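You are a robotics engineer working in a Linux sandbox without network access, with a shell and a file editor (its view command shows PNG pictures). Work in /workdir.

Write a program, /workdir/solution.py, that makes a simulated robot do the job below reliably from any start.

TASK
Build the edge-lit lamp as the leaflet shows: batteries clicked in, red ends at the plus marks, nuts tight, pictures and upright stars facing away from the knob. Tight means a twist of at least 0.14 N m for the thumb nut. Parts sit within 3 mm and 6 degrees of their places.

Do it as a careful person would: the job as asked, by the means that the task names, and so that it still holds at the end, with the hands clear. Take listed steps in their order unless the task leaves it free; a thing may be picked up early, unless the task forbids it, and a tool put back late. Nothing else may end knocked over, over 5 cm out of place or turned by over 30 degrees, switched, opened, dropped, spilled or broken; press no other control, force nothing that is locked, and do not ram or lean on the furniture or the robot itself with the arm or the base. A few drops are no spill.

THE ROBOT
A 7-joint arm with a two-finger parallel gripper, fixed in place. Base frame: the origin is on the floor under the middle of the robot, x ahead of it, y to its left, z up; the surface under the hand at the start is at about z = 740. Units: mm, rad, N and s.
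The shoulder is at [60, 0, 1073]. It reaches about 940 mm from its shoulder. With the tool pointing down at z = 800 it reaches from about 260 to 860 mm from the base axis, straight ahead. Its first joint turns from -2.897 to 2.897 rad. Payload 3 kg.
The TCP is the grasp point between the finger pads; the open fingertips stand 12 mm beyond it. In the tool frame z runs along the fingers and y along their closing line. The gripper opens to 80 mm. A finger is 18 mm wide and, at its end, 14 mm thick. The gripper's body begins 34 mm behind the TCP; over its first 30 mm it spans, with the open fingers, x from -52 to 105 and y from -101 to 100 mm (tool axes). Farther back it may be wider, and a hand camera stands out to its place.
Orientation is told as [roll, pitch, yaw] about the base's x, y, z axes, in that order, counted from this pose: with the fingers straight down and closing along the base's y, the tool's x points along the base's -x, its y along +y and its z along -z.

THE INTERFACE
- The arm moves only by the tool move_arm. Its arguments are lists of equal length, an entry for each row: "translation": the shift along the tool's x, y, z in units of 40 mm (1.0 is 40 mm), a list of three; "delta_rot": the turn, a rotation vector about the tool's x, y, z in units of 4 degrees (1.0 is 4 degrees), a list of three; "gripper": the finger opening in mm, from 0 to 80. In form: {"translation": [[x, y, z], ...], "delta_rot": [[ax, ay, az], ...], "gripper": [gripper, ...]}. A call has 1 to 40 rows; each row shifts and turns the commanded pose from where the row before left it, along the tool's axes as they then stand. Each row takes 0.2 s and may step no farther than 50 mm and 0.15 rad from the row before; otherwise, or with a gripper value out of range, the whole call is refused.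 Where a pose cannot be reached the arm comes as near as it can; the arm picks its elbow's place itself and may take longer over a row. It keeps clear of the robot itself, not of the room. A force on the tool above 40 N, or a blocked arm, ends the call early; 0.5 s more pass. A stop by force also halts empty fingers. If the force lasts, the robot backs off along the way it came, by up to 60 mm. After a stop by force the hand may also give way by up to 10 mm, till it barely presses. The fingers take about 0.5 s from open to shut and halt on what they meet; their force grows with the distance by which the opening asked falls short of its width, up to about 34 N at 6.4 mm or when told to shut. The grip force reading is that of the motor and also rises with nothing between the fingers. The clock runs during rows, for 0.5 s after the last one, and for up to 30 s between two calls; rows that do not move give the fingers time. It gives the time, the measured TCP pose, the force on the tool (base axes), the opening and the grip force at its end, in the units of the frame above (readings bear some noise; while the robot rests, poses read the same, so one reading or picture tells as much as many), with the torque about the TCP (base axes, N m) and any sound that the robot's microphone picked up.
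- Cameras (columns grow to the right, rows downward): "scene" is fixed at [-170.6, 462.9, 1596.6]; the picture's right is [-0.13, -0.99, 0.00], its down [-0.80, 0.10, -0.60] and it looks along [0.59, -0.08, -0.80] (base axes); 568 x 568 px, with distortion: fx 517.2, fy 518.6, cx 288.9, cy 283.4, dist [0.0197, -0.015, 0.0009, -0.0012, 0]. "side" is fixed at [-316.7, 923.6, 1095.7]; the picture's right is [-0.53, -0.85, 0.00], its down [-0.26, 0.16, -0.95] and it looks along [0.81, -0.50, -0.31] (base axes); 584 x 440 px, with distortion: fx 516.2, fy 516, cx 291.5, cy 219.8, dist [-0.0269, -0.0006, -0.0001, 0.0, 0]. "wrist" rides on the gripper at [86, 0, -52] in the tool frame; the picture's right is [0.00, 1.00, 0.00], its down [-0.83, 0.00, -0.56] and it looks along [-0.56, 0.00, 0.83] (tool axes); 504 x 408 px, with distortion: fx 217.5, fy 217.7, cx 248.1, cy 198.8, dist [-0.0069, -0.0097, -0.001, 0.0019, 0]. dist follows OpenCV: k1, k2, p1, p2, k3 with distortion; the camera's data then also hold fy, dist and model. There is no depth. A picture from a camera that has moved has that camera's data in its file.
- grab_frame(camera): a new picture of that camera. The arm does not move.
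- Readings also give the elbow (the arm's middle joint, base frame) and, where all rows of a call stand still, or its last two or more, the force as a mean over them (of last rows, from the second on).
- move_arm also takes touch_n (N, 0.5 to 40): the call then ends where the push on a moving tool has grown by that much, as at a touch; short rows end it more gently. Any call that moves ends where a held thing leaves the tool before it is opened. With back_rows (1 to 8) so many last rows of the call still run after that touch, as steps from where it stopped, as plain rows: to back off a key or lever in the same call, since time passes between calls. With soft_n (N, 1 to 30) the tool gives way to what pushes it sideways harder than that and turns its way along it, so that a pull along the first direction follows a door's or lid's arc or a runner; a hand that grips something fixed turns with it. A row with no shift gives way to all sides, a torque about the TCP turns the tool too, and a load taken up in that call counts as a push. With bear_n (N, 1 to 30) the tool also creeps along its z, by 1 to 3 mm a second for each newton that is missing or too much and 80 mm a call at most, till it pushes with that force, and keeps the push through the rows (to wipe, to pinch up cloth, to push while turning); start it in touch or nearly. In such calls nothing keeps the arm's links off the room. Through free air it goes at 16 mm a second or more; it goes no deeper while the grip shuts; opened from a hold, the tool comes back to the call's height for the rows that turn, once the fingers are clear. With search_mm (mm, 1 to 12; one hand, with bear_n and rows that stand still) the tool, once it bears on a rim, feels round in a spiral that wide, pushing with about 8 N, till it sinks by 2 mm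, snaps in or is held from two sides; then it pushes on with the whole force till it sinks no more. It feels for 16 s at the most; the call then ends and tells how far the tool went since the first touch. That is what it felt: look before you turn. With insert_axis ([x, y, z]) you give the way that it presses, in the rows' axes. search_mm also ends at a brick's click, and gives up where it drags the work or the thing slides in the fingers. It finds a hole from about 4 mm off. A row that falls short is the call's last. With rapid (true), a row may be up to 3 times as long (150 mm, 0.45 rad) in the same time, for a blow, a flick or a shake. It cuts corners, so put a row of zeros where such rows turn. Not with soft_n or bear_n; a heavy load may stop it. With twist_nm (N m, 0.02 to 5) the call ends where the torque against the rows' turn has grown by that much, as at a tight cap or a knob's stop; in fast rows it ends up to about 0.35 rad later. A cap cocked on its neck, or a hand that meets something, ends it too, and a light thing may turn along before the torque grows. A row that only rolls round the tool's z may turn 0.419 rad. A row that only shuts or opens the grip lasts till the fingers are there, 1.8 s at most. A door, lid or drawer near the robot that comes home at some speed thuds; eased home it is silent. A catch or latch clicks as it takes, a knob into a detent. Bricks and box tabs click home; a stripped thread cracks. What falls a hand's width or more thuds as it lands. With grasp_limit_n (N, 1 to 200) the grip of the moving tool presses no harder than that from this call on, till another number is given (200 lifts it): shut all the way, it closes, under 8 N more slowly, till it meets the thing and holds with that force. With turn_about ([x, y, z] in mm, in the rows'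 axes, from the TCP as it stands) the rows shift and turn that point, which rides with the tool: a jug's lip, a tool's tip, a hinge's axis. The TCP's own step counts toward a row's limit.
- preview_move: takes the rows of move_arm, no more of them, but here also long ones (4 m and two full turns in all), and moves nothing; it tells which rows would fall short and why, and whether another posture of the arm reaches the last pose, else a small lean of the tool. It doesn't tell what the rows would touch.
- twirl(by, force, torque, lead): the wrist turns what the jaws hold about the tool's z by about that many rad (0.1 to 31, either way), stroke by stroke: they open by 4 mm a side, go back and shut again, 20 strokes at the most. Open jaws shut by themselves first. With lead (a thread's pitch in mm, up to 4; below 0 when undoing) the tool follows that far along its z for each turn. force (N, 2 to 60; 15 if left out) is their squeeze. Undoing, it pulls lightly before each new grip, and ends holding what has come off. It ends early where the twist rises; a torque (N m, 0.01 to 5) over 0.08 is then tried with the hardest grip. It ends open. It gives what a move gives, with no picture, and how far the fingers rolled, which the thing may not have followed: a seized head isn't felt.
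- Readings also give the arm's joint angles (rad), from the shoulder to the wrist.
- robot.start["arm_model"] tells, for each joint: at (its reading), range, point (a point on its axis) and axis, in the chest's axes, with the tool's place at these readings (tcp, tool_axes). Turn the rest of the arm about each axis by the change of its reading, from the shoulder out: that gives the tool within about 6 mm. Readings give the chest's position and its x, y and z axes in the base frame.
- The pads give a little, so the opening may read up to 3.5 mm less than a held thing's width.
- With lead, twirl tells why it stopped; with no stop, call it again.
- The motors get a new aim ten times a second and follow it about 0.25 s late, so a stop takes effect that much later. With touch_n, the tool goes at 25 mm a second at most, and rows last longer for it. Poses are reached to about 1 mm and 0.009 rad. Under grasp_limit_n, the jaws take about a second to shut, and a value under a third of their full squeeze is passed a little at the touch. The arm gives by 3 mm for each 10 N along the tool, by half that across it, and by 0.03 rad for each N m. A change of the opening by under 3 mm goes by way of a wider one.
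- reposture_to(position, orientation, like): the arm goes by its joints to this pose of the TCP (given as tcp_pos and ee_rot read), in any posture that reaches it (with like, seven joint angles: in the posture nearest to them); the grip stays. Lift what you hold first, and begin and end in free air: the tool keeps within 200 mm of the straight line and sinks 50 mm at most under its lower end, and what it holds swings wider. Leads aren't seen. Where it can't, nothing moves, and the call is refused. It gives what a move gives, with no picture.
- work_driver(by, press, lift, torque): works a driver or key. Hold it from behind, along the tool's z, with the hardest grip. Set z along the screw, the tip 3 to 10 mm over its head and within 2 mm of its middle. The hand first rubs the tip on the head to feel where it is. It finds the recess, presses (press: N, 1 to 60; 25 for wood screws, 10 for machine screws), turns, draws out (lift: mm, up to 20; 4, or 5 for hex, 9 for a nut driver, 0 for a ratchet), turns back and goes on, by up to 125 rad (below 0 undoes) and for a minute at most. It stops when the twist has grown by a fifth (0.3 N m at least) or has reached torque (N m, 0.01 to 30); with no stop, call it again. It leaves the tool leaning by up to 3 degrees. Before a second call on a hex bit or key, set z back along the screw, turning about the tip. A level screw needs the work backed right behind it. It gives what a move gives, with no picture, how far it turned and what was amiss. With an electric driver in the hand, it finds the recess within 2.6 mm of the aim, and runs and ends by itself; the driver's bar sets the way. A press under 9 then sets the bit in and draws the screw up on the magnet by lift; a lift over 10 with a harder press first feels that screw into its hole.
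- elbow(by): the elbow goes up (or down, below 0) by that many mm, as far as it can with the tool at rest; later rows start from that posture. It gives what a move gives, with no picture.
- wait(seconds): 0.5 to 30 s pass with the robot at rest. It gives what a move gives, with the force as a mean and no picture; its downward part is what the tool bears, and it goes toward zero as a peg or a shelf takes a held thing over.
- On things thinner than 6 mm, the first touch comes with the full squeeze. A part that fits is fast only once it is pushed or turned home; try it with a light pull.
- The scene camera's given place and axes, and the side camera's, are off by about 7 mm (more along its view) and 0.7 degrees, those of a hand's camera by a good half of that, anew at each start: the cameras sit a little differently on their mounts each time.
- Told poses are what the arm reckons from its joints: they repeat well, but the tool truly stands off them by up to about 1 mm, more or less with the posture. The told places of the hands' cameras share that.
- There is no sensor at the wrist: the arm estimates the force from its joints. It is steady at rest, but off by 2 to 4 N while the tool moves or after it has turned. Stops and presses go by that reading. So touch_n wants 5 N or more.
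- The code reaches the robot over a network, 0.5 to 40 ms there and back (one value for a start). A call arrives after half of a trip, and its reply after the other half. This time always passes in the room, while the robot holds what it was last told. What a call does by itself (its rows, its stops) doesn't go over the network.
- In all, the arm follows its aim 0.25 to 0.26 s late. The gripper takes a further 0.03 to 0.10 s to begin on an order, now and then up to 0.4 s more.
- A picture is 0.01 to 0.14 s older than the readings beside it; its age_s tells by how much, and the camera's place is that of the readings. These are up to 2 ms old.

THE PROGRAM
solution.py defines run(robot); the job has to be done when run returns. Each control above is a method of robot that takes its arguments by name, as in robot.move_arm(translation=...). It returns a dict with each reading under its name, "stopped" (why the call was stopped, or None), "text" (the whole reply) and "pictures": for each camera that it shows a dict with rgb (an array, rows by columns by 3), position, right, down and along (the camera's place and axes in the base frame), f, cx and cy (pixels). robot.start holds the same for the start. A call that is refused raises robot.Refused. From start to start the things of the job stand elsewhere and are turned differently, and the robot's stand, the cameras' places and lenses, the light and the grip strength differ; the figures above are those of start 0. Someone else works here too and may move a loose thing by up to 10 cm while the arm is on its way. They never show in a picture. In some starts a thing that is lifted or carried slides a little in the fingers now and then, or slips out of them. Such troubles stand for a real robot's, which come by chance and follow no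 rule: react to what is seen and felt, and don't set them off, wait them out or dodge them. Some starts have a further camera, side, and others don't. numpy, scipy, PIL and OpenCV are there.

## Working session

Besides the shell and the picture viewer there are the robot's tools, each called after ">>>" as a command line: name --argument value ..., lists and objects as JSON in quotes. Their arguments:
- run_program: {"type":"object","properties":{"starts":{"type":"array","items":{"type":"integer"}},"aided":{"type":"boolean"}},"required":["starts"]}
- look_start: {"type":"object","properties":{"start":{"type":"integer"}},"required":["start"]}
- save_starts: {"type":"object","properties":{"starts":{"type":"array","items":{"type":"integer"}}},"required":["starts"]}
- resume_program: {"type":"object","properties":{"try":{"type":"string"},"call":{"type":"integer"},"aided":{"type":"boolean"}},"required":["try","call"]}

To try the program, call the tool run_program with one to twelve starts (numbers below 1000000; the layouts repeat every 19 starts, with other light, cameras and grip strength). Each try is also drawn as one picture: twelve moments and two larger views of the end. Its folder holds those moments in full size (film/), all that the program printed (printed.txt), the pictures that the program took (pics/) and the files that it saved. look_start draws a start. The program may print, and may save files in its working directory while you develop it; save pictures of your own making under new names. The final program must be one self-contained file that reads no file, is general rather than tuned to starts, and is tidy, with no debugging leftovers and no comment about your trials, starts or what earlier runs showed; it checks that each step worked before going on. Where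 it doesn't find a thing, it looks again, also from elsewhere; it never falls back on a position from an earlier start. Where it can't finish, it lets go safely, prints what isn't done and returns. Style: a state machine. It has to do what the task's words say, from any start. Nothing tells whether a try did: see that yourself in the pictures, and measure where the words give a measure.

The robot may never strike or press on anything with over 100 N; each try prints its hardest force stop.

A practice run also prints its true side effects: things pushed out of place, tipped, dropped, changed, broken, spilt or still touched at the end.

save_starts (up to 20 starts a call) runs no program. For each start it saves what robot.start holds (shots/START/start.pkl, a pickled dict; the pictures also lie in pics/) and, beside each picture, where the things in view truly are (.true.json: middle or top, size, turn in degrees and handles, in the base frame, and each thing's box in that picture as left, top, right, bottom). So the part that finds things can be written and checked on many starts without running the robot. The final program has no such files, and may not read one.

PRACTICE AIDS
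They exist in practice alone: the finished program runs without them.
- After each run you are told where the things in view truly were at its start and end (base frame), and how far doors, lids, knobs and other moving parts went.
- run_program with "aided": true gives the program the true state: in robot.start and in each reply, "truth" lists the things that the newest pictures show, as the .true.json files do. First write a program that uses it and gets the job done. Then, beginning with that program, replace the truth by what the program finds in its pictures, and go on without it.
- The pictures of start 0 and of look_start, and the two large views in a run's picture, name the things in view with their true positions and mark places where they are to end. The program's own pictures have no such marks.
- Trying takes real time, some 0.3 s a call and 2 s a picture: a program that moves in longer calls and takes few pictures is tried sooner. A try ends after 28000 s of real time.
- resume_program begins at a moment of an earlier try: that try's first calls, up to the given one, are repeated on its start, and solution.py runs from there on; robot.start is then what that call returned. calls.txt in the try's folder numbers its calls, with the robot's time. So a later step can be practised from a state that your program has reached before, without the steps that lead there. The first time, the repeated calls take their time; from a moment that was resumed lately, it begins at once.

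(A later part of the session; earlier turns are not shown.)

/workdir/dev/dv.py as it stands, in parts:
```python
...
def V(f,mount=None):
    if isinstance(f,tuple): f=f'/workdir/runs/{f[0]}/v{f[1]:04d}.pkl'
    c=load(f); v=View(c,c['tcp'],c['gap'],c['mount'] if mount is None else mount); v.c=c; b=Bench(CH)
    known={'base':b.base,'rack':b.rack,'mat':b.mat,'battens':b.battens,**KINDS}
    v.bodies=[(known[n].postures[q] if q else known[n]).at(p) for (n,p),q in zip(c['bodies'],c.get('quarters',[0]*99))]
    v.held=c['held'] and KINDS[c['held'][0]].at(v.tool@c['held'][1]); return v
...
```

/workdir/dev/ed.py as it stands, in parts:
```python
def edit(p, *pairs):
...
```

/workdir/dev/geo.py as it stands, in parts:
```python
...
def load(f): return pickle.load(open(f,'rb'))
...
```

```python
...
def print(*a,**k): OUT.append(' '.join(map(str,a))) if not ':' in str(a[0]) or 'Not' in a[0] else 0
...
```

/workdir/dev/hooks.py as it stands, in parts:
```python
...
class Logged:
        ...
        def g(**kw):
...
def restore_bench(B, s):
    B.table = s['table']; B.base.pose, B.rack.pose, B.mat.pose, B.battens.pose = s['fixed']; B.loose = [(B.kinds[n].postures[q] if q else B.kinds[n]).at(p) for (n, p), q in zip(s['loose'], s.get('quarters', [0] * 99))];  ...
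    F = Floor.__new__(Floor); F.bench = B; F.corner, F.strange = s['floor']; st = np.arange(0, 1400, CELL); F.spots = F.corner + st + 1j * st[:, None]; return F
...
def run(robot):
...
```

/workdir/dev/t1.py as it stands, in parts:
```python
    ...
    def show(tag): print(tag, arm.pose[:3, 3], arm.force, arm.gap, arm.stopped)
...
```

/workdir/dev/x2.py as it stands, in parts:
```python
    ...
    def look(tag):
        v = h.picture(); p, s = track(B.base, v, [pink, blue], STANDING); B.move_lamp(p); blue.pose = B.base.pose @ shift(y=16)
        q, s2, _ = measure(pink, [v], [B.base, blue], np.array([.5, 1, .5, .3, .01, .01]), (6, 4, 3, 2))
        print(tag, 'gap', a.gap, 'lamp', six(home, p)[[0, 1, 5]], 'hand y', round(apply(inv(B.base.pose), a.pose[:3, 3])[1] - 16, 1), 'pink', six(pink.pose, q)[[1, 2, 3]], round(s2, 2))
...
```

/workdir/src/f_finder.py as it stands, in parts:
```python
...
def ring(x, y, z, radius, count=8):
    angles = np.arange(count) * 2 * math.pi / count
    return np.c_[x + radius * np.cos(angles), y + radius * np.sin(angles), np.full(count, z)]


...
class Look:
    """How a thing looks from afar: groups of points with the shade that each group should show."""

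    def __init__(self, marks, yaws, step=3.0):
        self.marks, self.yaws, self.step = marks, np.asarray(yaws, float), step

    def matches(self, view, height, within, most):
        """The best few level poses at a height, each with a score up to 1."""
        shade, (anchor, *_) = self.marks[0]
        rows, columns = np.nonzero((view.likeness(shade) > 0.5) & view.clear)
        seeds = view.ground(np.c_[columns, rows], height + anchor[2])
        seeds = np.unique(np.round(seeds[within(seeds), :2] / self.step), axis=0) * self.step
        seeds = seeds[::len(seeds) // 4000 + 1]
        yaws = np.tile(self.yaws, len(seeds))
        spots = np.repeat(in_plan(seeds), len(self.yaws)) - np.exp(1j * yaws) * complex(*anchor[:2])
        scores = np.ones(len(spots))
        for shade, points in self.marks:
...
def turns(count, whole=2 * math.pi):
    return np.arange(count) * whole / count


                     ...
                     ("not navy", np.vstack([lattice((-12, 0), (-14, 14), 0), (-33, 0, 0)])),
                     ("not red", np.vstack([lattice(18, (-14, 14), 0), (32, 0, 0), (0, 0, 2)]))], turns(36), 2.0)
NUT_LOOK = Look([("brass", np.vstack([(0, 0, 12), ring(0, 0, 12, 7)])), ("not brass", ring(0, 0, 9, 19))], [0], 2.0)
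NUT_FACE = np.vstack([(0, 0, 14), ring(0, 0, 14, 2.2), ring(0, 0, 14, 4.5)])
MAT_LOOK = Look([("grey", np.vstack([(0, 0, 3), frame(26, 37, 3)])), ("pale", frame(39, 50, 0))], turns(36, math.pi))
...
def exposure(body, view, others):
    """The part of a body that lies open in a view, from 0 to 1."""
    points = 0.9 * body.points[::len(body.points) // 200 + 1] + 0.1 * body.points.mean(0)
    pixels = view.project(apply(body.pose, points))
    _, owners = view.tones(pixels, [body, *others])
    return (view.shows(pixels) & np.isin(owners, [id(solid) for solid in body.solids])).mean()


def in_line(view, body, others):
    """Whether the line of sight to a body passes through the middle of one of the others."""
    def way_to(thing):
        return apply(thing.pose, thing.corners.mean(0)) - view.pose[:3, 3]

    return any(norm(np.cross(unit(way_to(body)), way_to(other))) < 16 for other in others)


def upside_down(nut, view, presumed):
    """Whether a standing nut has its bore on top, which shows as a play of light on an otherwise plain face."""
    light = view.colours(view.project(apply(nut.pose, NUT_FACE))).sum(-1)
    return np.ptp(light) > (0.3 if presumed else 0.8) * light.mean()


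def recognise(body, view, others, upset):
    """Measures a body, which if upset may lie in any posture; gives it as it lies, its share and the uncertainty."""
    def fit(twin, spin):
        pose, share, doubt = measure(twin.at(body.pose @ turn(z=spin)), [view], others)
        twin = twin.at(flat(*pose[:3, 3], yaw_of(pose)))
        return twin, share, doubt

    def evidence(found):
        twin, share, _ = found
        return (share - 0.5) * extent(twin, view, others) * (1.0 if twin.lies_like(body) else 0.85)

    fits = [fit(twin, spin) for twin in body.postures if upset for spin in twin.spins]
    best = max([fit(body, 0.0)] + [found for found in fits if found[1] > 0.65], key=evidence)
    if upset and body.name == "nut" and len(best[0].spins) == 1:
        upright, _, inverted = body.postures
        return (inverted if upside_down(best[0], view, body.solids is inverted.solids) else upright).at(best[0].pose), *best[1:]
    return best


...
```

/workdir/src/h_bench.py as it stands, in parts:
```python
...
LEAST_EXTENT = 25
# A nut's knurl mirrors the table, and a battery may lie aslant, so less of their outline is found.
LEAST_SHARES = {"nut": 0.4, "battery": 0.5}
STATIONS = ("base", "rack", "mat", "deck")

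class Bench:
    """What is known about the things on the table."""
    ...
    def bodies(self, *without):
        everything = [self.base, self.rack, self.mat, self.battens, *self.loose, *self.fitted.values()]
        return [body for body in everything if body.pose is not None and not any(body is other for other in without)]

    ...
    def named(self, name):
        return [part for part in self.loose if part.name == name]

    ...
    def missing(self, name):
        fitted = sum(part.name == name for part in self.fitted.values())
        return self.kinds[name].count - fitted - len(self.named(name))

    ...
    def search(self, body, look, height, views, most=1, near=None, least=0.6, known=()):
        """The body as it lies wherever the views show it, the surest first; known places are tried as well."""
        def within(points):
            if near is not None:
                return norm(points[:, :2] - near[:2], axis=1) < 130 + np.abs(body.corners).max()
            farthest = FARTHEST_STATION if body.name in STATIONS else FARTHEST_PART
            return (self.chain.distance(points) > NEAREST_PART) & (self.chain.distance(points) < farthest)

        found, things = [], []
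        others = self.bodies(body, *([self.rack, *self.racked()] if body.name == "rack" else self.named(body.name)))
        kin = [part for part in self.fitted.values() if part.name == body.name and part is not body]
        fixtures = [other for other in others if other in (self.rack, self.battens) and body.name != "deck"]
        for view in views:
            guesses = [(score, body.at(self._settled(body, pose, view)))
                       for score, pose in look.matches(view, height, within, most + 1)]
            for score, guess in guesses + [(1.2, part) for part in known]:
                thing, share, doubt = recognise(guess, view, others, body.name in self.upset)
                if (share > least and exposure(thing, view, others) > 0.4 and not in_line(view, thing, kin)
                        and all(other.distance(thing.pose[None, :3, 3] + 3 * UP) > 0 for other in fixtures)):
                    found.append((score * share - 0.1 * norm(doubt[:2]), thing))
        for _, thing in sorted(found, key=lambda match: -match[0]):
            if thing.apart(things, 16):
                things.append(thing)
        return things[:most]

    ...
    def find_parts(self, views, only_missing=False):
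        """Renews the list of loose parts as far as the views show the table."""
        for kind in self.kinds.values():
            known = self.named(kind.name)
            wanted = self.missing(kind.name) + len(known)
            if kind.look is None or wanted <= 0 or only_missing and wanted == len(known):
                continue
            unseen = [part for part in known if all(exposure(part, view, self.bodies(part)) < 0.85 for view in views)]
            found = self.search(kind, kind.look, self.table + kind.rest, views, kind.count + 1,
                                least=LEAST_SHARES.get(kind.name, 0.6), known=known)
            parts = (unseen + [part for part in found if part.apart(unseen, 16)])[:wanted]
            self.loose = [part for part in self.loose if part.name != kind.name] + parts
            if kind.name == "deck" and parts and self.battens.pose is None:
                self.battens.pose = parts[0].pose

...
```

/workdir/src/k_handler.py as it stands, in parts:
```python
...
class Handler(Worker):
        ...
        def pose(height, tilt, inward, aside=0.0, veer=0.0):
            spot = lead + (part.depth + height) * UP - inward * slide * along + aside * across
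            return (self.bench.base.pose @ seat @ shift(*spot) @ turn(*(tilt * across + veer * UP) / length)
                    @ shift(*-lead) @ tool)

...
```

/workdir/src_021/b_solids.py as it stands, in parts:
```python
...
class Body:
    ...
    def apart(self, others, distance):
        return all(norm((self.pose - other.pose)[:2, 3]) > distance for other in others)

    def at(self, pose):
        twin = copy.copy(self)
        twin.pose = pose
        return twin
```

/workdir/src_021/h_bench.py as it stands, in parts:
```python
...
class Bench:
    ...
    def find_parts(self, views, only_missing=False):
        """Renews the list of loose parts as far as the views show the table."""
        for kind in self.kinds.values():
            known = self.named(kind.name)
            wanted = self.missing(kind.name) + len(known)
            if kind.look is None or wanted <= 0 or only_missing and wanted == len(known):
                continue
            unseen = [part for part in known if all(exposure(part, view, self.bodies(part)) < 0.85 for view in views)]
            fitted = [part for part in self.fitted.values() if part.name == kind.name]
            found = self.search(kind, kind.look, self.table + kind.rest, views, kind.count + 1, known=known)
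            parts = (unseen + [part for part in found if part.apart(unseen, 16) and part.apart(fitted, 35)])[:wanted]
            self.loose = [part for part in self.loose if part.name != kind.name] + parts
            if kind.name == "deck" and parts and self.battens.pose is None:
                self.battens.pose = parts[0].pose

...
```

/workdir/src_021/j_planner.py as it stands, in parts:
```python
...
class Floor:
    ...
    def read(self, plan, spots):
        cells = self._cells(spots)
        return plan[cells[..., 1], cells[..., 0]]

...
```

```bash
cd /workdir && cat > dev/e.py <<'E'
exec(open('dev/ed.py').read())
edit('src/f_finder.py',
('''    fits = [fit(twin, spin) for twin in body.postures if upset for spin in twin.spins]
''','''    if not (upset and body.postures):
        return fit(body, 0.0)
    fits = [fit(twin, spin) for twin in body.postures for spin in twin.spins]
'''),
('''    if upset and body.name == "nut" and len(best[0].spins) == 1:
        upright, _, inverted = body.postures
        return (inverted if upside_down(best[0], view, body.solids is inverted.solids) else upright).at(best[0].pose), *best[1:]
    return best
''','''    twin, share, doubt = max([fit(body, 0.0)] + [found for found in fits if found[1] > 0.65], key=evidence)
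    if body.name == "nut" and len(twin.spins) == 1:
        upright, _, inverted = body.postures
        twin = (inverted if upside_down(twin, view, body.solids is inverted.solids) else upright).at(twin.pose)
    return twin, share, doubt
'''),
('''    best = max([fit(body, 0.0)] + [found for found in fits if found[1] > 0.65], key=evidence)
''',''),
('''    """How a thing looks from afar: groups of points with the shade that each group should show."""

    def __init__(self, marks, yaws, step=3.0):
        self.marks, self.yaws, self.step = marks, np.asarray(yaws, float), step
''','''    """How a thing looks from afar: groups of points with the shade that each group should show.

    A telling look is proof enough where a gleam or a tilt spoils the outline.
    """

    def __init__(self, marks, yaws, step=3.0, telling=False):
        self.marks, self.yaws, self.step, self.telling = marks, np.asarray(yaws, float), step, telling
'''),
('''(0, 0, 2)]))], turns(36), 2.0)''','''(0, 0, 2)]))],
                    turns(36), 2.0, telling=True)'''),
('''("not brass", ring(0, 0, 9, 19))], [0], 2.0)''','''("not brass", ring(0, 0, 9, 19))],
                [0], 2.0, telling=True)'''))
edit('src/h_bench.py',
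('''# A nut's knurl mirrors the table, and a battery may lie aslant, so less of their outline is found.
LEAST_SHARES = {"nut": 0.4, "battery": 0.5}
''',''),
('''kind.count + 1,
                                least=LEAST_SHARES.get(kind.name, 0.6), known=known)''','''kind.count + 1, known=known)'''),
('''                if (share > least and exposure(thing, view, others) > 0.4 and not in_line(view, thing, kin)
''','''                proven = share > least or look.telling and 0.95 < score <= 1
                if (proven and exposure(thing, view, others) > 0.4 and not in_line(view, thing, kin)
'''),
('found.append((score * share - 0.1','found.append((score * max(share, 0.5) - 0.1'))
E
python dev/e.py && ./build.sh src/[a-z]_*.py dev/hooks.py && cat > dev/t.py <<'E'
exec(open('/workdir/dev/dv.py').read())
# all wide views of run 021: what nuts and batteries are found that the run did not know of?
def one(f):
    v=V(f); run=os.path.dirname(f); n=int(f[-8:-4])
    if v.held or v.pose[2,3]<960: return []
    fs=sorted(g for g in glob.glob(run+'/s0*.pkl') if int(g[-8:-4])>=n)
    if not fs or int(fs[0][-8:-4])-n>(0 if n>12 else 60): return []
    B=Bench(CH); s=load(fs[0]); restore_bench(B,s); v=V(f,s['mount']); r=[]
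    for name in ('nut','battery'):
        k=B.kinds[name]
        if B.missing(name)+len(B.named(name))==0: continue
        for t in B.search(k,k.look,B.table+k.rest,[v],5):
            if t.apart(B.named(name),14): r.append((run[-2:],n,name,t.pose[:3,3].round().tolist(),round(float(recognise(t,v,B.bodies(),False)[1]),2)))
    return r
from multiprocessing import Pool
R=[x for r in Pool(2).map(one,[f for d in sorted(glob.glob('/workdir/runs/021_start*')) for f in sorted(glob.glob(d+'/v0*.pkl'))]) for x in r]
seen={}
for r in R: seen.setdefault((r[0],r[2],round(r[3][0]/30),round(r[3][1]/30)),[]).append(r)
for k,v in seen.items(): print(len(v),v[0])
E
python dev/t.py; time python dev/ghost.py 4 13 5 6 2>&1 | tail
```

```text
2372 solution.py
2 ('59', 167, 'battery', [506.0, 564.0, 758.0], 0.95)
1 ('59', 378, 'nut', [332.0, 494.0, 740.0], 0.15)
1 ('61', 145, 'battery', [393.0, 507.0, 758.0], 0.7)
1 ('62', 169, 'battery', [578.0, 534.0, 758.0], 0.71)
1 ('63', 158, 'battery', [190.0, 710.0, 758.0], 0.82)
2 ('64', 266, 'battery', [438.0, 530.0, 758.0], 0.72)
1 ('65', 10, 'battery', [429.0, 321.0, 752.0], 0.48)
1 ('65', 10, 'battery', [406.0, 294.0, 752.0], 0.0)
1 ('65', 175, 'nut', [325.0, 436.0, 740.0], 0.0)
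1 ('65', 213, 'battery', [483.0, 593.0, 758.0], 0.92)
1 ('66', 139, 'battery', [537.0, 556.0, 758.0], 1.0)
1 ('67', 177, 'battery', [520.0, 570.0, 758.0], 0.68)
7 ('67', 388, 'nut', [405.0, 442.0, 739.0], 0.54)
2 ('67', 414, 'nut', [404.0, 442.0, 739.0], 0.54)
2 ('68', 139, 'battery', [484.0, 548.0, 758.0], 0.95)
1 ('68', 162, 'nut', [371.0, 322.0, 740.0], 0.44)
1 ('76', 128, 'battery', [544.0, 515.0, 758.0], 0.77)
1 ('77', 197, 'battery', [556.0, 550.0, 758.0], 0.86)
1 ('89', 154, 'battery', [510.0, 453.0, 758.0], 0.94)
4: [FIT battery: finger=-1.6] battery(3.7) pink pane(0.6 [ 21. 109.] -0.3) The lamp is built. 13s
13: park-nut(0.1) park-nut(0.1) base[-27.  67. 200.] [FIT battery: finger=-1.6] battery(4.2) rack90[] pink pane(1.0 [ 21. 109.] 0.0) green pane(4.8 [-55.  77.] 0.6) The lamp is built. 20s
5: park-nut(0.0) park-pink bar(0.0) base[-28. -14.   0.] [FIT battery: finger=-1.6] park-battery(3.7) park-nut(1.9) rack45[] pink pane(0.6 [ 21. 109.] -0.3) green pane(2.7 [-50.  74.] 0.8) The lamp is built. 16s
6: base[ -17.  -39. -100.] [FIT battery: finger=-1.6] star panel(3.9) park-nut(0.8) pink pane(3.1 [-48.  60.] 0.8) [FIT pink pane: palm=-0.0] green pane(2.7 [-50.  74.] 0.8) The lamp is built. 13s
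real	0m32.854s
user	1m0.014s
sys	0m1.019s
```

```bash
cd /workdir; ls; wc -l src/*; cat build.sh; cat dev/hooks.py
```

```text
build.sh
dev
pics
runs
shots
solution.py
src
src_016
src_020
src_021
src_ctx4
start0
tr.py
   102 src/a_geometry.py
   103 src/b_solids.py
   103 src/c_parts.py
   202 src/d_view.py
   140 src/e_arm.py
   205 src/f_finder.py
   214 src/g_kinds.py
   153 src/h_bench.py
   144 src/i_worker.py
   227 src/j_planner.py
   308 src/k_handler.py
   417 src/l_job.py
  2318 total
#!/bin/bash
# build.sh FILES... -> solution.py
cd /workdir; cat "$@" > solution.py; python -c "import ast;ast.parse(open('solution.py').read())" && wc -l solution.py


# ---- development hooks (not part of the final program)
import pickle, time, sys
RESUME_FOR = 330
np.set_printoptions(precision=2, suppress=True, linewidth=200)
class Logged:
    """counts calls, logs them"""
    def __init__(s, robot): s.r = robot; s.n = 0; s.start = robot.start; s.Refused = robot.Refused; s.log = open('log.txt', 'w'); s.t = 0; s.truth = None
    def __getattr__(s, k):
        f = getattr(s.r, k)
        def g(**kw):
            o = f(**kw); s.n += 1; s.t = o.get('t', s.t)
            if s.t > CAP[0]: raise SystemExit('dev time cap')
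            if k == 'twirl' or 'heard' in o['text']: s.log.write('   RAW ' + repr({a: b for a, b in o.items() if a not in ('text', 'pictures', 'tcp_pos', 'ee_rot', 'joint angles', 'elbow', 'chest position', 'chest axes', 'truth')})[:700] + '\n')
            if o.get('truth'): s.truth = o['truth']
            if k != 'grab_frame':
                extra = [l for l in o['text'].split('\n') if not l.startswith(('t:', 'tcp', 'ee_', 'contact', 'wrist_t', 'finger_g', 'grasp_f', 'joint a', 'elbow', 'chest', 'joints allow', 'mean force', 'stops so far'))]
                opts = {a: b for a, b in kw.items() if a not in ('translation', 'delta_rot', 'gripper', 'position', 'orientation', 'like')}
                s.log.write(f"  {s.n} t{s.t} {k[:4]} {len(kw.get('gripper', []))} {opts} {o['tcp_pos']} {o['ee_rot']} F{o['contact_force']} T{o['wrist_torque']} g{o['finger_gap']}/{o['grasp_force']} {' | '.join(extra)[:260]}\n"); s.log.flush()
            return o
        return g
LOG = None; CAP = [3600]
def note(*a):
    LOG.log.write(' '.join(str(x) for x in a) + '\n'); LOG.log.flush()
_pic = Worker.picture
def _picture(self):
    p = dict(self.arm.picture('wrist')); p['tcp'] = self.arm.pose[:3, 3].copy(); p['gap'] = self.arm.gap; p['mount'] = self.mount
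    p['bodies'] = [(b.name, b.pose) for b in self.bench.bodies()]; p['quarters'] = [qi(b) for b in self.bench.bodies()]; p['held'] = self.held and (self.held.name, self.held.pose); p['table'] = self.bench.table
    p['truth'] = LOG.truth
    pickle.dump(p, open(f'v{LOG.n:04d}.pkl', 'wb')); note(f'  {LOG.n} picture')
    return View(p, p['tcp'], p['gap'], self.mount)
Worker.picture = _picture
def qi(p): return [q.solids for q in p.postures].index(p.solids) if p.postures else 0
def six(a, b): return (offset(a, b) * [1, 1, 1, 1e3, 1e3, 1e3]).round(1)
def dump(job):
    w = job.hand; B = w.bench; F = job.floor
    pickle.dump(dict(mount=w.mount, table=B.table, aim=w.arm.aim, opening=w.arm.opening, fixed=[b.pose for b in (B.base, B.rack, B.mat, B.battens)], loose=[(p.name, p.pose) for p in B.loose], quarters=[qi(p) for p in B.loose], upset=B.upset, leaning=job.leaning,
        fitted={i: (p.name, p.pose) for i, p in B.fitted.items()}, floor=(F.corner, F.strange), home=job.rack_home, sets=(job.doubtful, job.felt, job.slack)), open(f's{LOG.n:04d}.pkl', 'wb')); note('  state', LOG.n)
def restore_bench(B, s):
    B.table = s['table']; B.base.pose, B.rack.pose, B.mat.pose, B.battens.pose = s['fixed']; B.loose = [(B.kinds[n].postures[q] if q else B.kinds[n]).at(p) for (n, p), q in zip(s['loose'], s.get('quarters', [0] * 99))]; B.upset = s.get('upset', set()); B.fitted = {i: B.kinds[n].at(p) for i, (n, p) in s['fitted'].items()}
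    F = Floor.__new__(Floor); F.bench = B; F.corner, F.strange = s['floor']; st = np.arange(0, 1400, CELL); F.spots = F.corner + st + 1j * st[:, None]; return F
def restore(job, f):
    s = pickle.load(open(f, 'rb')); w = job.hand; w.mount, w.arm.aim, w.arm.opening, job.rack_home = s['mount'], s['aim'], s['opening'], s['home']; job.floor = restore_bench(job.bench, s); job.doubtful, job.felt, job.slack = s.get('sets', (set(), set(), set())); job.leaning = s.get('leaning', {})
def run(robot):
    global LOG
    LOG = Logged(robot); job = Job(LOG)
    import glob
    if robot.start['t'] > 0:
        for f in sorted(glob.glob('/workdir/runs/*/s0*.pkl'), reverse=True):
            if norm(pickle.load(open(f, 'rb')).get('aim', np.eye(4))[:3, 3] - robot.start['tcp_pos']) < 2.2 and any(f' t{robot.start["t"] - d:.1f} ' in open(f[:-9] + 'log.txt').read() for d in (0, .1, .2, .3)):
                LOG.n = int(f[-8:-4]); CAP[0] = robot.start['t'] + RESUME_FOR; restore(job, f); note('restored', f); return job.run(State.CHOOSE)
        raise SystemExit('no state')
    job.run()
```

```bash
cd /workdir; cat src/a_geometry.py src/b_solids.py src/c_parts.py
```

```text
"""Builds the edge-lit lamp in the leaflet's order, guided by the wrist camera and by touch.

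Lengths are in mm and angles in rad. Poses are 4 x 4 matrices. In the lamp's own frame x runs
to the right as seen from the front, y towards the batteries, and z up from the base plate.
"""
import copy
import math
from collections import Counter
from enum import Enum, auto
from functools import lru_cache
from itertools import product

import cv2
import numpy as np
from scipy.sparse import coo_matrix, csgraph
from scipy.spatial import cKDTree

cv2.setNumThreads(1)

# ---------------------------------------------------------------------------- geometry

UP = np.array([0.0, 0.0, 1.0])
FINGERS_DOWN = np.diag([-1.0, 1.0, -1.0, 1.0])
inv = np.linalg.inv
norm = np.linalg.norm


def shift(x=0.0, y=0.0, z=0.0):
    pose = np.eye(4)
    pose[:3, 3] = x, y, z
    return pose


def turn(x=0.0, y=0.0, z=0.0):
    """The turn by a rotation vector."""
    pose = np.eye(4)
    pose[:3, :3] = cv2.Rodrigues(np.array([x, y, z], float))[0]
    return pose


def flat(x, y, z, yaw):
    """A level pose."""
    return shift(x, y, z) @ turn(z=yaw)


def nudge(six):
    return shift(*six[:3]) @ turn(*six[3:])


def offset(a, b):
    """The shift and rotation vector that lead from pose a to pose b, in a's axes."""
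    step = inv(a) @ b
    return np.r_[step[:3, 3], cv2.Rodrigues(step[:3, :3])[0].ravel()]


def apply(pose, points):
    return np.asarray(points, float) @ pose[:3, :3].T + pose[:3, 3]


def lattice(xs, ys, zs):
    return np.array(list(product(*map(np.atleast_1d, (xs, ys, zs)))), float).reshape(-1, 3)


def in_plan(points):
    """Points seen from above, as complex numbers."""
    return np.asarray(points)[..., :2] @ [1, 1j]


def yaw_of(pose):
    return math.atan2(-pose[0, 1], pose[1, 1])


def wrap(angle):
    return (angle + math.pi) % (2 * math.pi) - math.pi


def unit(vector):
    return vector / np.maximum(norm(vector, axis=-1, keepdims=True), 1e-9)


def raised(pose, height):
    return shift(z=height) @ pose


def hand_at(point, yaw, lean=0.0):
    """A tool pose with the camera looking towards yaw; a positive lean points the fingers that way too."""
    return flat(*point, yaw) @ turn(y=-lean) @ FINGERS_DOWN


def least_squares(misfit, sigma, start=None, rounds=4, spread=0.3):
    """Robust Gauss-Newton fit of parameters that are expected within sigma of zero."""
    x = np.zeros(len(sigma)) if start is None else start.copy()
    steps = np.minimum(sigma, 1e-3)
    for _ in range(rounds):
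        error = misfit(x)
        slope = np.stack([(misfit(x + step * axis) - error) / step
                          for step, axis in zip(steps, np.eye(len(x)))], 1)
        scale = max(spread, 1.5 * np.median(np.abs(error)))
        weight = 0.25 / (scale ** 2 + error ** 2) * scale ** 2 / (scale ** 2 + 0.1 * error ** 2)
        normal = slope.T @ (slope * weight[:, None]) + np.diag(sigma ** -2.0)
        x -= np.linalg.solve(normal, slope.T @ (weight * error) + x / sigma ** 2)
    return x, np.sqrt(np.diag(inv(normal)))


# ---------------------------------------------------------------------------- solid models

FAR = 40.0
# Colours relative to the table's, as red, green, blue.
TONES = {
    "pale": (1.0, 1.0, 1.0), "print": (0.45, 0.3, 0.22), "black": (0.15, 0.15, 0.15),
    "green": (0.15, 0.6, 0.33), "pink": (0.8, 0.3, 0.52), "blue": (0.17, 0.35, 0.72),
    "red": (0.8, 0.2, 0.17), "navy": (0.17, 0.2, 0.3), "wood": (0.55, 0.36, 0.23),
    "birch": (1.0, 0.97, 0.82), "brass": (0.65, 0.46, 0.08), "slot": (0.15, 0.1, 0.07),
    "grey": (0.3, 0.32, 0.35), "steel": (0.7, 0.7, 0.72), "unknown": (math.nan,) * 3,
}


class Solid:
    """A convex prism: an outline in x and y, drawn along z and then placed."""

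    def __init__(self, outline, low, high, tone, place=np.eye(4), spacing=2.5):
        outline = cv2.convexHull(np.array(outline, np.float32))[:, 0].astype(float)
        count = len(outline)
        sides = unit(np.roll(outline, -1, 0) - outline) @ [[0, -1, 0], [1, 0, 0]]
        bottom, top = (np.c_[outline, np.full(count, z)] for z in (low, high))
        self.shade, self.tone = tone, np.array(TONES[tone])
        self.corners = apply(place, np.vstack([bottom, top]))
        self.normals = np.vstack([sides, -UP, UP]) @ place[:3, :3].T
        self.levels = (self.corners @ self.normals.T).max(0)
        points, tangents, faces = [], [], []
        for i in range(count):
            j = (i + 1) % count
            for a, b, pair in ((i, j, (i, count)), (count + i, count + j, (i, count + 1)), (j, count + j, (i, j))):
                line = self.corners[b] - self.corners[a]
                n = max(1, round(norm(line) / spacing)) if norm(line) > 0.5 else 0
                points += [self.corners[a] + line * (k + 0.5) / n for k in range(n)]
                tangents += [unit(line)] * n
                faces += [self.normals[list(pair)]] * n
        self.points, self.tangents, self.faces = np.array(points), np.array(tangents), np.array(faces)
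        cap = apply(place, lattice(*(np.arange(a + 8, b - 6, 8) for a, b in zip(outline.min(0), outline.max(0))), high))
        self.cap = cap[self.distances(cap) < 0.01]

    def depths(self, eye, rays):
        """How far along each ray the solid is met; infinite for a miss."""
        towards = rays @ self.normals.T
        with np.errstate(divide="ignore", invalid="ignore"):
            reach = (self.levels - self.normals @ eye) / towards
        enter = np.where(towards < 0, reach, 0.0).max(1)
        leave = np.where(towards >= 0, reach, np.inf).min(1)
        return np.where(enter < leave, enter, np.inf)

    def placed(self, pose):
        twin = copy.copy(self)
        twin.corners, twin.points, twin.cap = (apply(pose, p) for p in (self.corners, self.points, self.cap))
        twin.normals, twin.tangents, twin.faces = (v @ pose[:3, :3].T for v in (self.normals, self.tangents, self.faces))
        twin.levels = self.levels + twin.normals @ pose[:3, 3]
        return twin

    def distances(self, points):
        """A lower bound of each point's distance from the solid."""
        return (points @ self.normals.T - self.levels).max(1)


ALONG_X = np.array([[0, 0, 1, 0], [1, 0, 0, 0], [0, 1, 0, 0], [0, 0, 0, 1.0]])
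ALONG_Y = np.array([[1, 0, 0, 0], [0, 0, -1, 0], [0, 1, 0, 0], [0, 0, 0, 1.0]])


def box(xs, ys, zs, tone, spacing=2.5):
    return Solid(list(product(xs, ys)), min(zs), max(zs), tone, spacing=spacing)


def disc(x, y, radius, zs, tone, place=np.eye(4), sides=24):
    angles = np.arange(sides) * 2 * math.pi / sides
    return Solid(np.c_[x + radius * np.cos(angles), y + radius * np.sin(angles)], *zs, tone, place)


def span(middle, half):
    return middle - half, middle + half


class Body:
    """A rigid thing made of solids, at a pose; the pose is None while it is not known."""

    # A part that can topple has several postures; each but the upright one names the next on the way to upright.
    postures, better = (), None

    def __init__(self, name, solids, pose=None):
        self.name, self.solids, self.pose = name, solids, pose
        self.corners = np.vstack([solid.corners for solid in solids])
        points = np.vstack([self.corners] + [part for solid in solids for part in (solid.points, solid.cap)])
        self.points = points[np.unique(np.floor(points / 3), axis=0, return_index=True)[1]]

    def distance(self, points):
        """How near the points come to the body."""
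        local = apply(inv(self.pose), points)
        local = local[((local > self.corners.min(0) - FAR) & (local < self.corners.max(0) + FAR)).all(1)]
        return min(solid.distances(local).min(initial=FAR) for solid in self.solids)

    def apart(self, others, distance):
        return all(norm((self.pose - other.pose)[:2, 3]) > distance for other in others)

    def at(self, pose):
        twin = copy.copy(self)
        twin.pose = pose
        return twin


# ---------------------------------------------------------------------------- the kit

PLATE_HEIGHT = 11.0
POST_HEIGHT = 33.8
DECK_THICKNESS = 5.0
DECK_TOP = POST_HEIGHT + DECK_THICKNESS
STUD_TOP = 47.0
GROOVE_FLOOR = 11.5
ROWS = {"blue": 16.0, "pink": -12.0, "green": -40.0}
CLIPS = (-57.0, 0.0, 57.0)
CLIP_ROW, CLIP_HEIGHT = 48.0, 10.8
STUDS = [(-103.0, 78.0), (103.0, 78.0), (103.0, -78.0), (-103.0, -78.0)]
KNOB = (0.0, 52.0)
PANE_TOPS = {
    "blue": [(-58, 138), (-40, 152), (0, 152), (35, 140), (58, 118)],
    "pink": [(-58, 62), (24, 118), (58, 85.3)],
    "green": [(-58, 80), (-25, 80), (20, 70.5), (58, 55)],
}
PANELS = {"left panel": (141, "print"), "right panel": (141, "print"),
          "long panel": (191, "print"), "star panel": (191, "birch")}
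BATTEN_HEIGHT = 20.0
MAT_THICKNESS = 5.0
RACK_FLOOR = 6.0
RACK_SLOTS = {"left panel": -132.0, "right panel": -88.0, "long panel": -44.0, "star panel": 0.0,
              "green pane": 44.0, "pink pane": 88.0, "blue pane": 132.0}
FINGERTIP = 12.0


def base_solids():
    solids = [box((-110, 110), (-85, 85), (-PLATE_HEIGHT, 0), "pale", 6)]
    for (x, y) in STUDS:
        for xs, ys in (((95.9, 110), (70.9, 85)), ((90, 95.9), (79.5, 85)), ((90, 95.9), (70.9, 74.5)),
                       ((90, 99.5), (65, 70.9)), ((104.5, 110), (65, 70.9))):
            solids.append(box(np.copysign(xs, x), np.copysign(ys, y), (0, POST_HEIGHT), "black"))
        solids.append(disc(x, y, 2.5, (POST_HEIGHT, STUD_TOP), "unknown", sides=8))
    for side, (tone, y) in product((-1, 1), ROWS.items()):
        solids.append(disc(side * 74, y, 6.1, (0, 0.1), tone))
        solids.append(box((side * 60.6, side * 63.6), span(y, 10.6), (0, 5.8), "black"))
        solids += [box((side * 42, side * 60.6), span(y + wall, 1.5), (0, 5.8), "black") for wall in (-9.1, 9.1)]
    for x, end in product(CLIPS, (-18, 18)):
        solids += [box(span(x + end, 3), span(CLIP_ROW + jaw, 1.5), (0, 11.2), "black") for jaw in (-8.9, 8.9)]
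        solids.append(box(span(x + end, 3), span(CLIP_ROW, 7.4), (0, 3), "unknown"))
    solids += [box(span(x, 2), span(CLIP_ROW, 6), (0, 15), "unknown") for x in (-85.5, -28.5, 28.5, 85.5)]
    return solids


def bar_solids(tone):
    walls = [Solid([(side * 2.4, GROOVE_FLOOR), (side * 7, GROOVE_FLOOR), (side * 7, 18), (side * 5.2, 17.9)],
                   -60, 60, tone, ALONG_X) for side in (-1, 1)]
    strip = box((-58, 58), (-2.3, 2.3), (GROOVE_FLOOR, GROOVE_FLOOR + 0.3), "pale")
    return [box((-60, 60), (-7, 7), (0, GROOVE_FLOOR), tone, 1.5), *walls, strip]


def battery_solids():
    return [disc(0, 0, 7, (-24, 12.2), "navy", ALONG_X), disc(0, 0, 7, (12.2, 24), "red", ALONG_X)]


def panel_solids(length, tone):
    return [box(span(0, length / 2), (-2, 2), (0, 33), tone, 1.3)]


def deck_solids():
    solids = [box((-114, 114), (-89, 89), (0, DECK_THICKNESS), "wood"),
              disc(*KNOB, 14, (DECK_THICKNESS, 26.3), "black")]
    face = (DECK_THICKNESS, DECK_THICKNESS + 0.05)
    solids += [box((-58.9, 58.9), span(y, 2.6), face, "slot") for y in ROWS.values()]
    return solids + [disc(x, y, 3.2, face, "unknown", sides=8) for x, y in STUDS]


def nut_solids():
    return [disc(0, 0, 10.6, (0, 11.5), "brass"), disc(0, 0, 8.7, (11.5, 14), "brass")]


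def pane_solids(tone):
    return [Solid([(-58, 0), (58, 0), *PANE_TOPS[tone]], -2, 2, tone, ALONG_Y, 1.3)]


def rack_solids():
    return [box((-45, 45), (-150, 22), (-RACK_FLOOR, 12), "grey"), box((-45, 45), (22, 150), (-RACK_FLOOR, 28), "grey")]


def mat_solids():
    return [box((-32, 32), (-43, 43), (0, MAT_THICKNESS), "grey")]


@lru_cache(maxsize=None)
def fingers(gap):
    """The two fingers at an opening, in the tool's axes."""
    outlines = (((0, FINGERTIP), (13.8, FINGERTIP), (15.3, -5), (0, -5)),
                ((8, -5), (15.3, -5), (25, -20), (26, -36), (9, -36)))
    return Body("fingers", [Solid([(side * (gap / 2 + y), z) for y, z in outline], -9.5, 9.5, "unknown", ALONG_X)
                            for outline in outlines for side in (-1, 1)])


PALM = Body("palm", [
    Solid([(-19, -35), (19, -35), (31, -70), (31, -105), (-31, -105), (-31, -70)], -102, 102, "unknown", ALONG_Y, 4),
    Solid([(96, -44), (114, -62), (92, -88), (30, -95), (30, -82), (74, -60)], -16, 16, "unknown", ALONG_Y, 4),
    box((-53, -25), (-22, 22), (-86, -47), "unknown", 4),
    disc(0, 0, 48, (-260, -105), "unknown", sides=12),
    box((-48, 80), (-48, 88), (-145, -105), "unknown", 8),
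])
```

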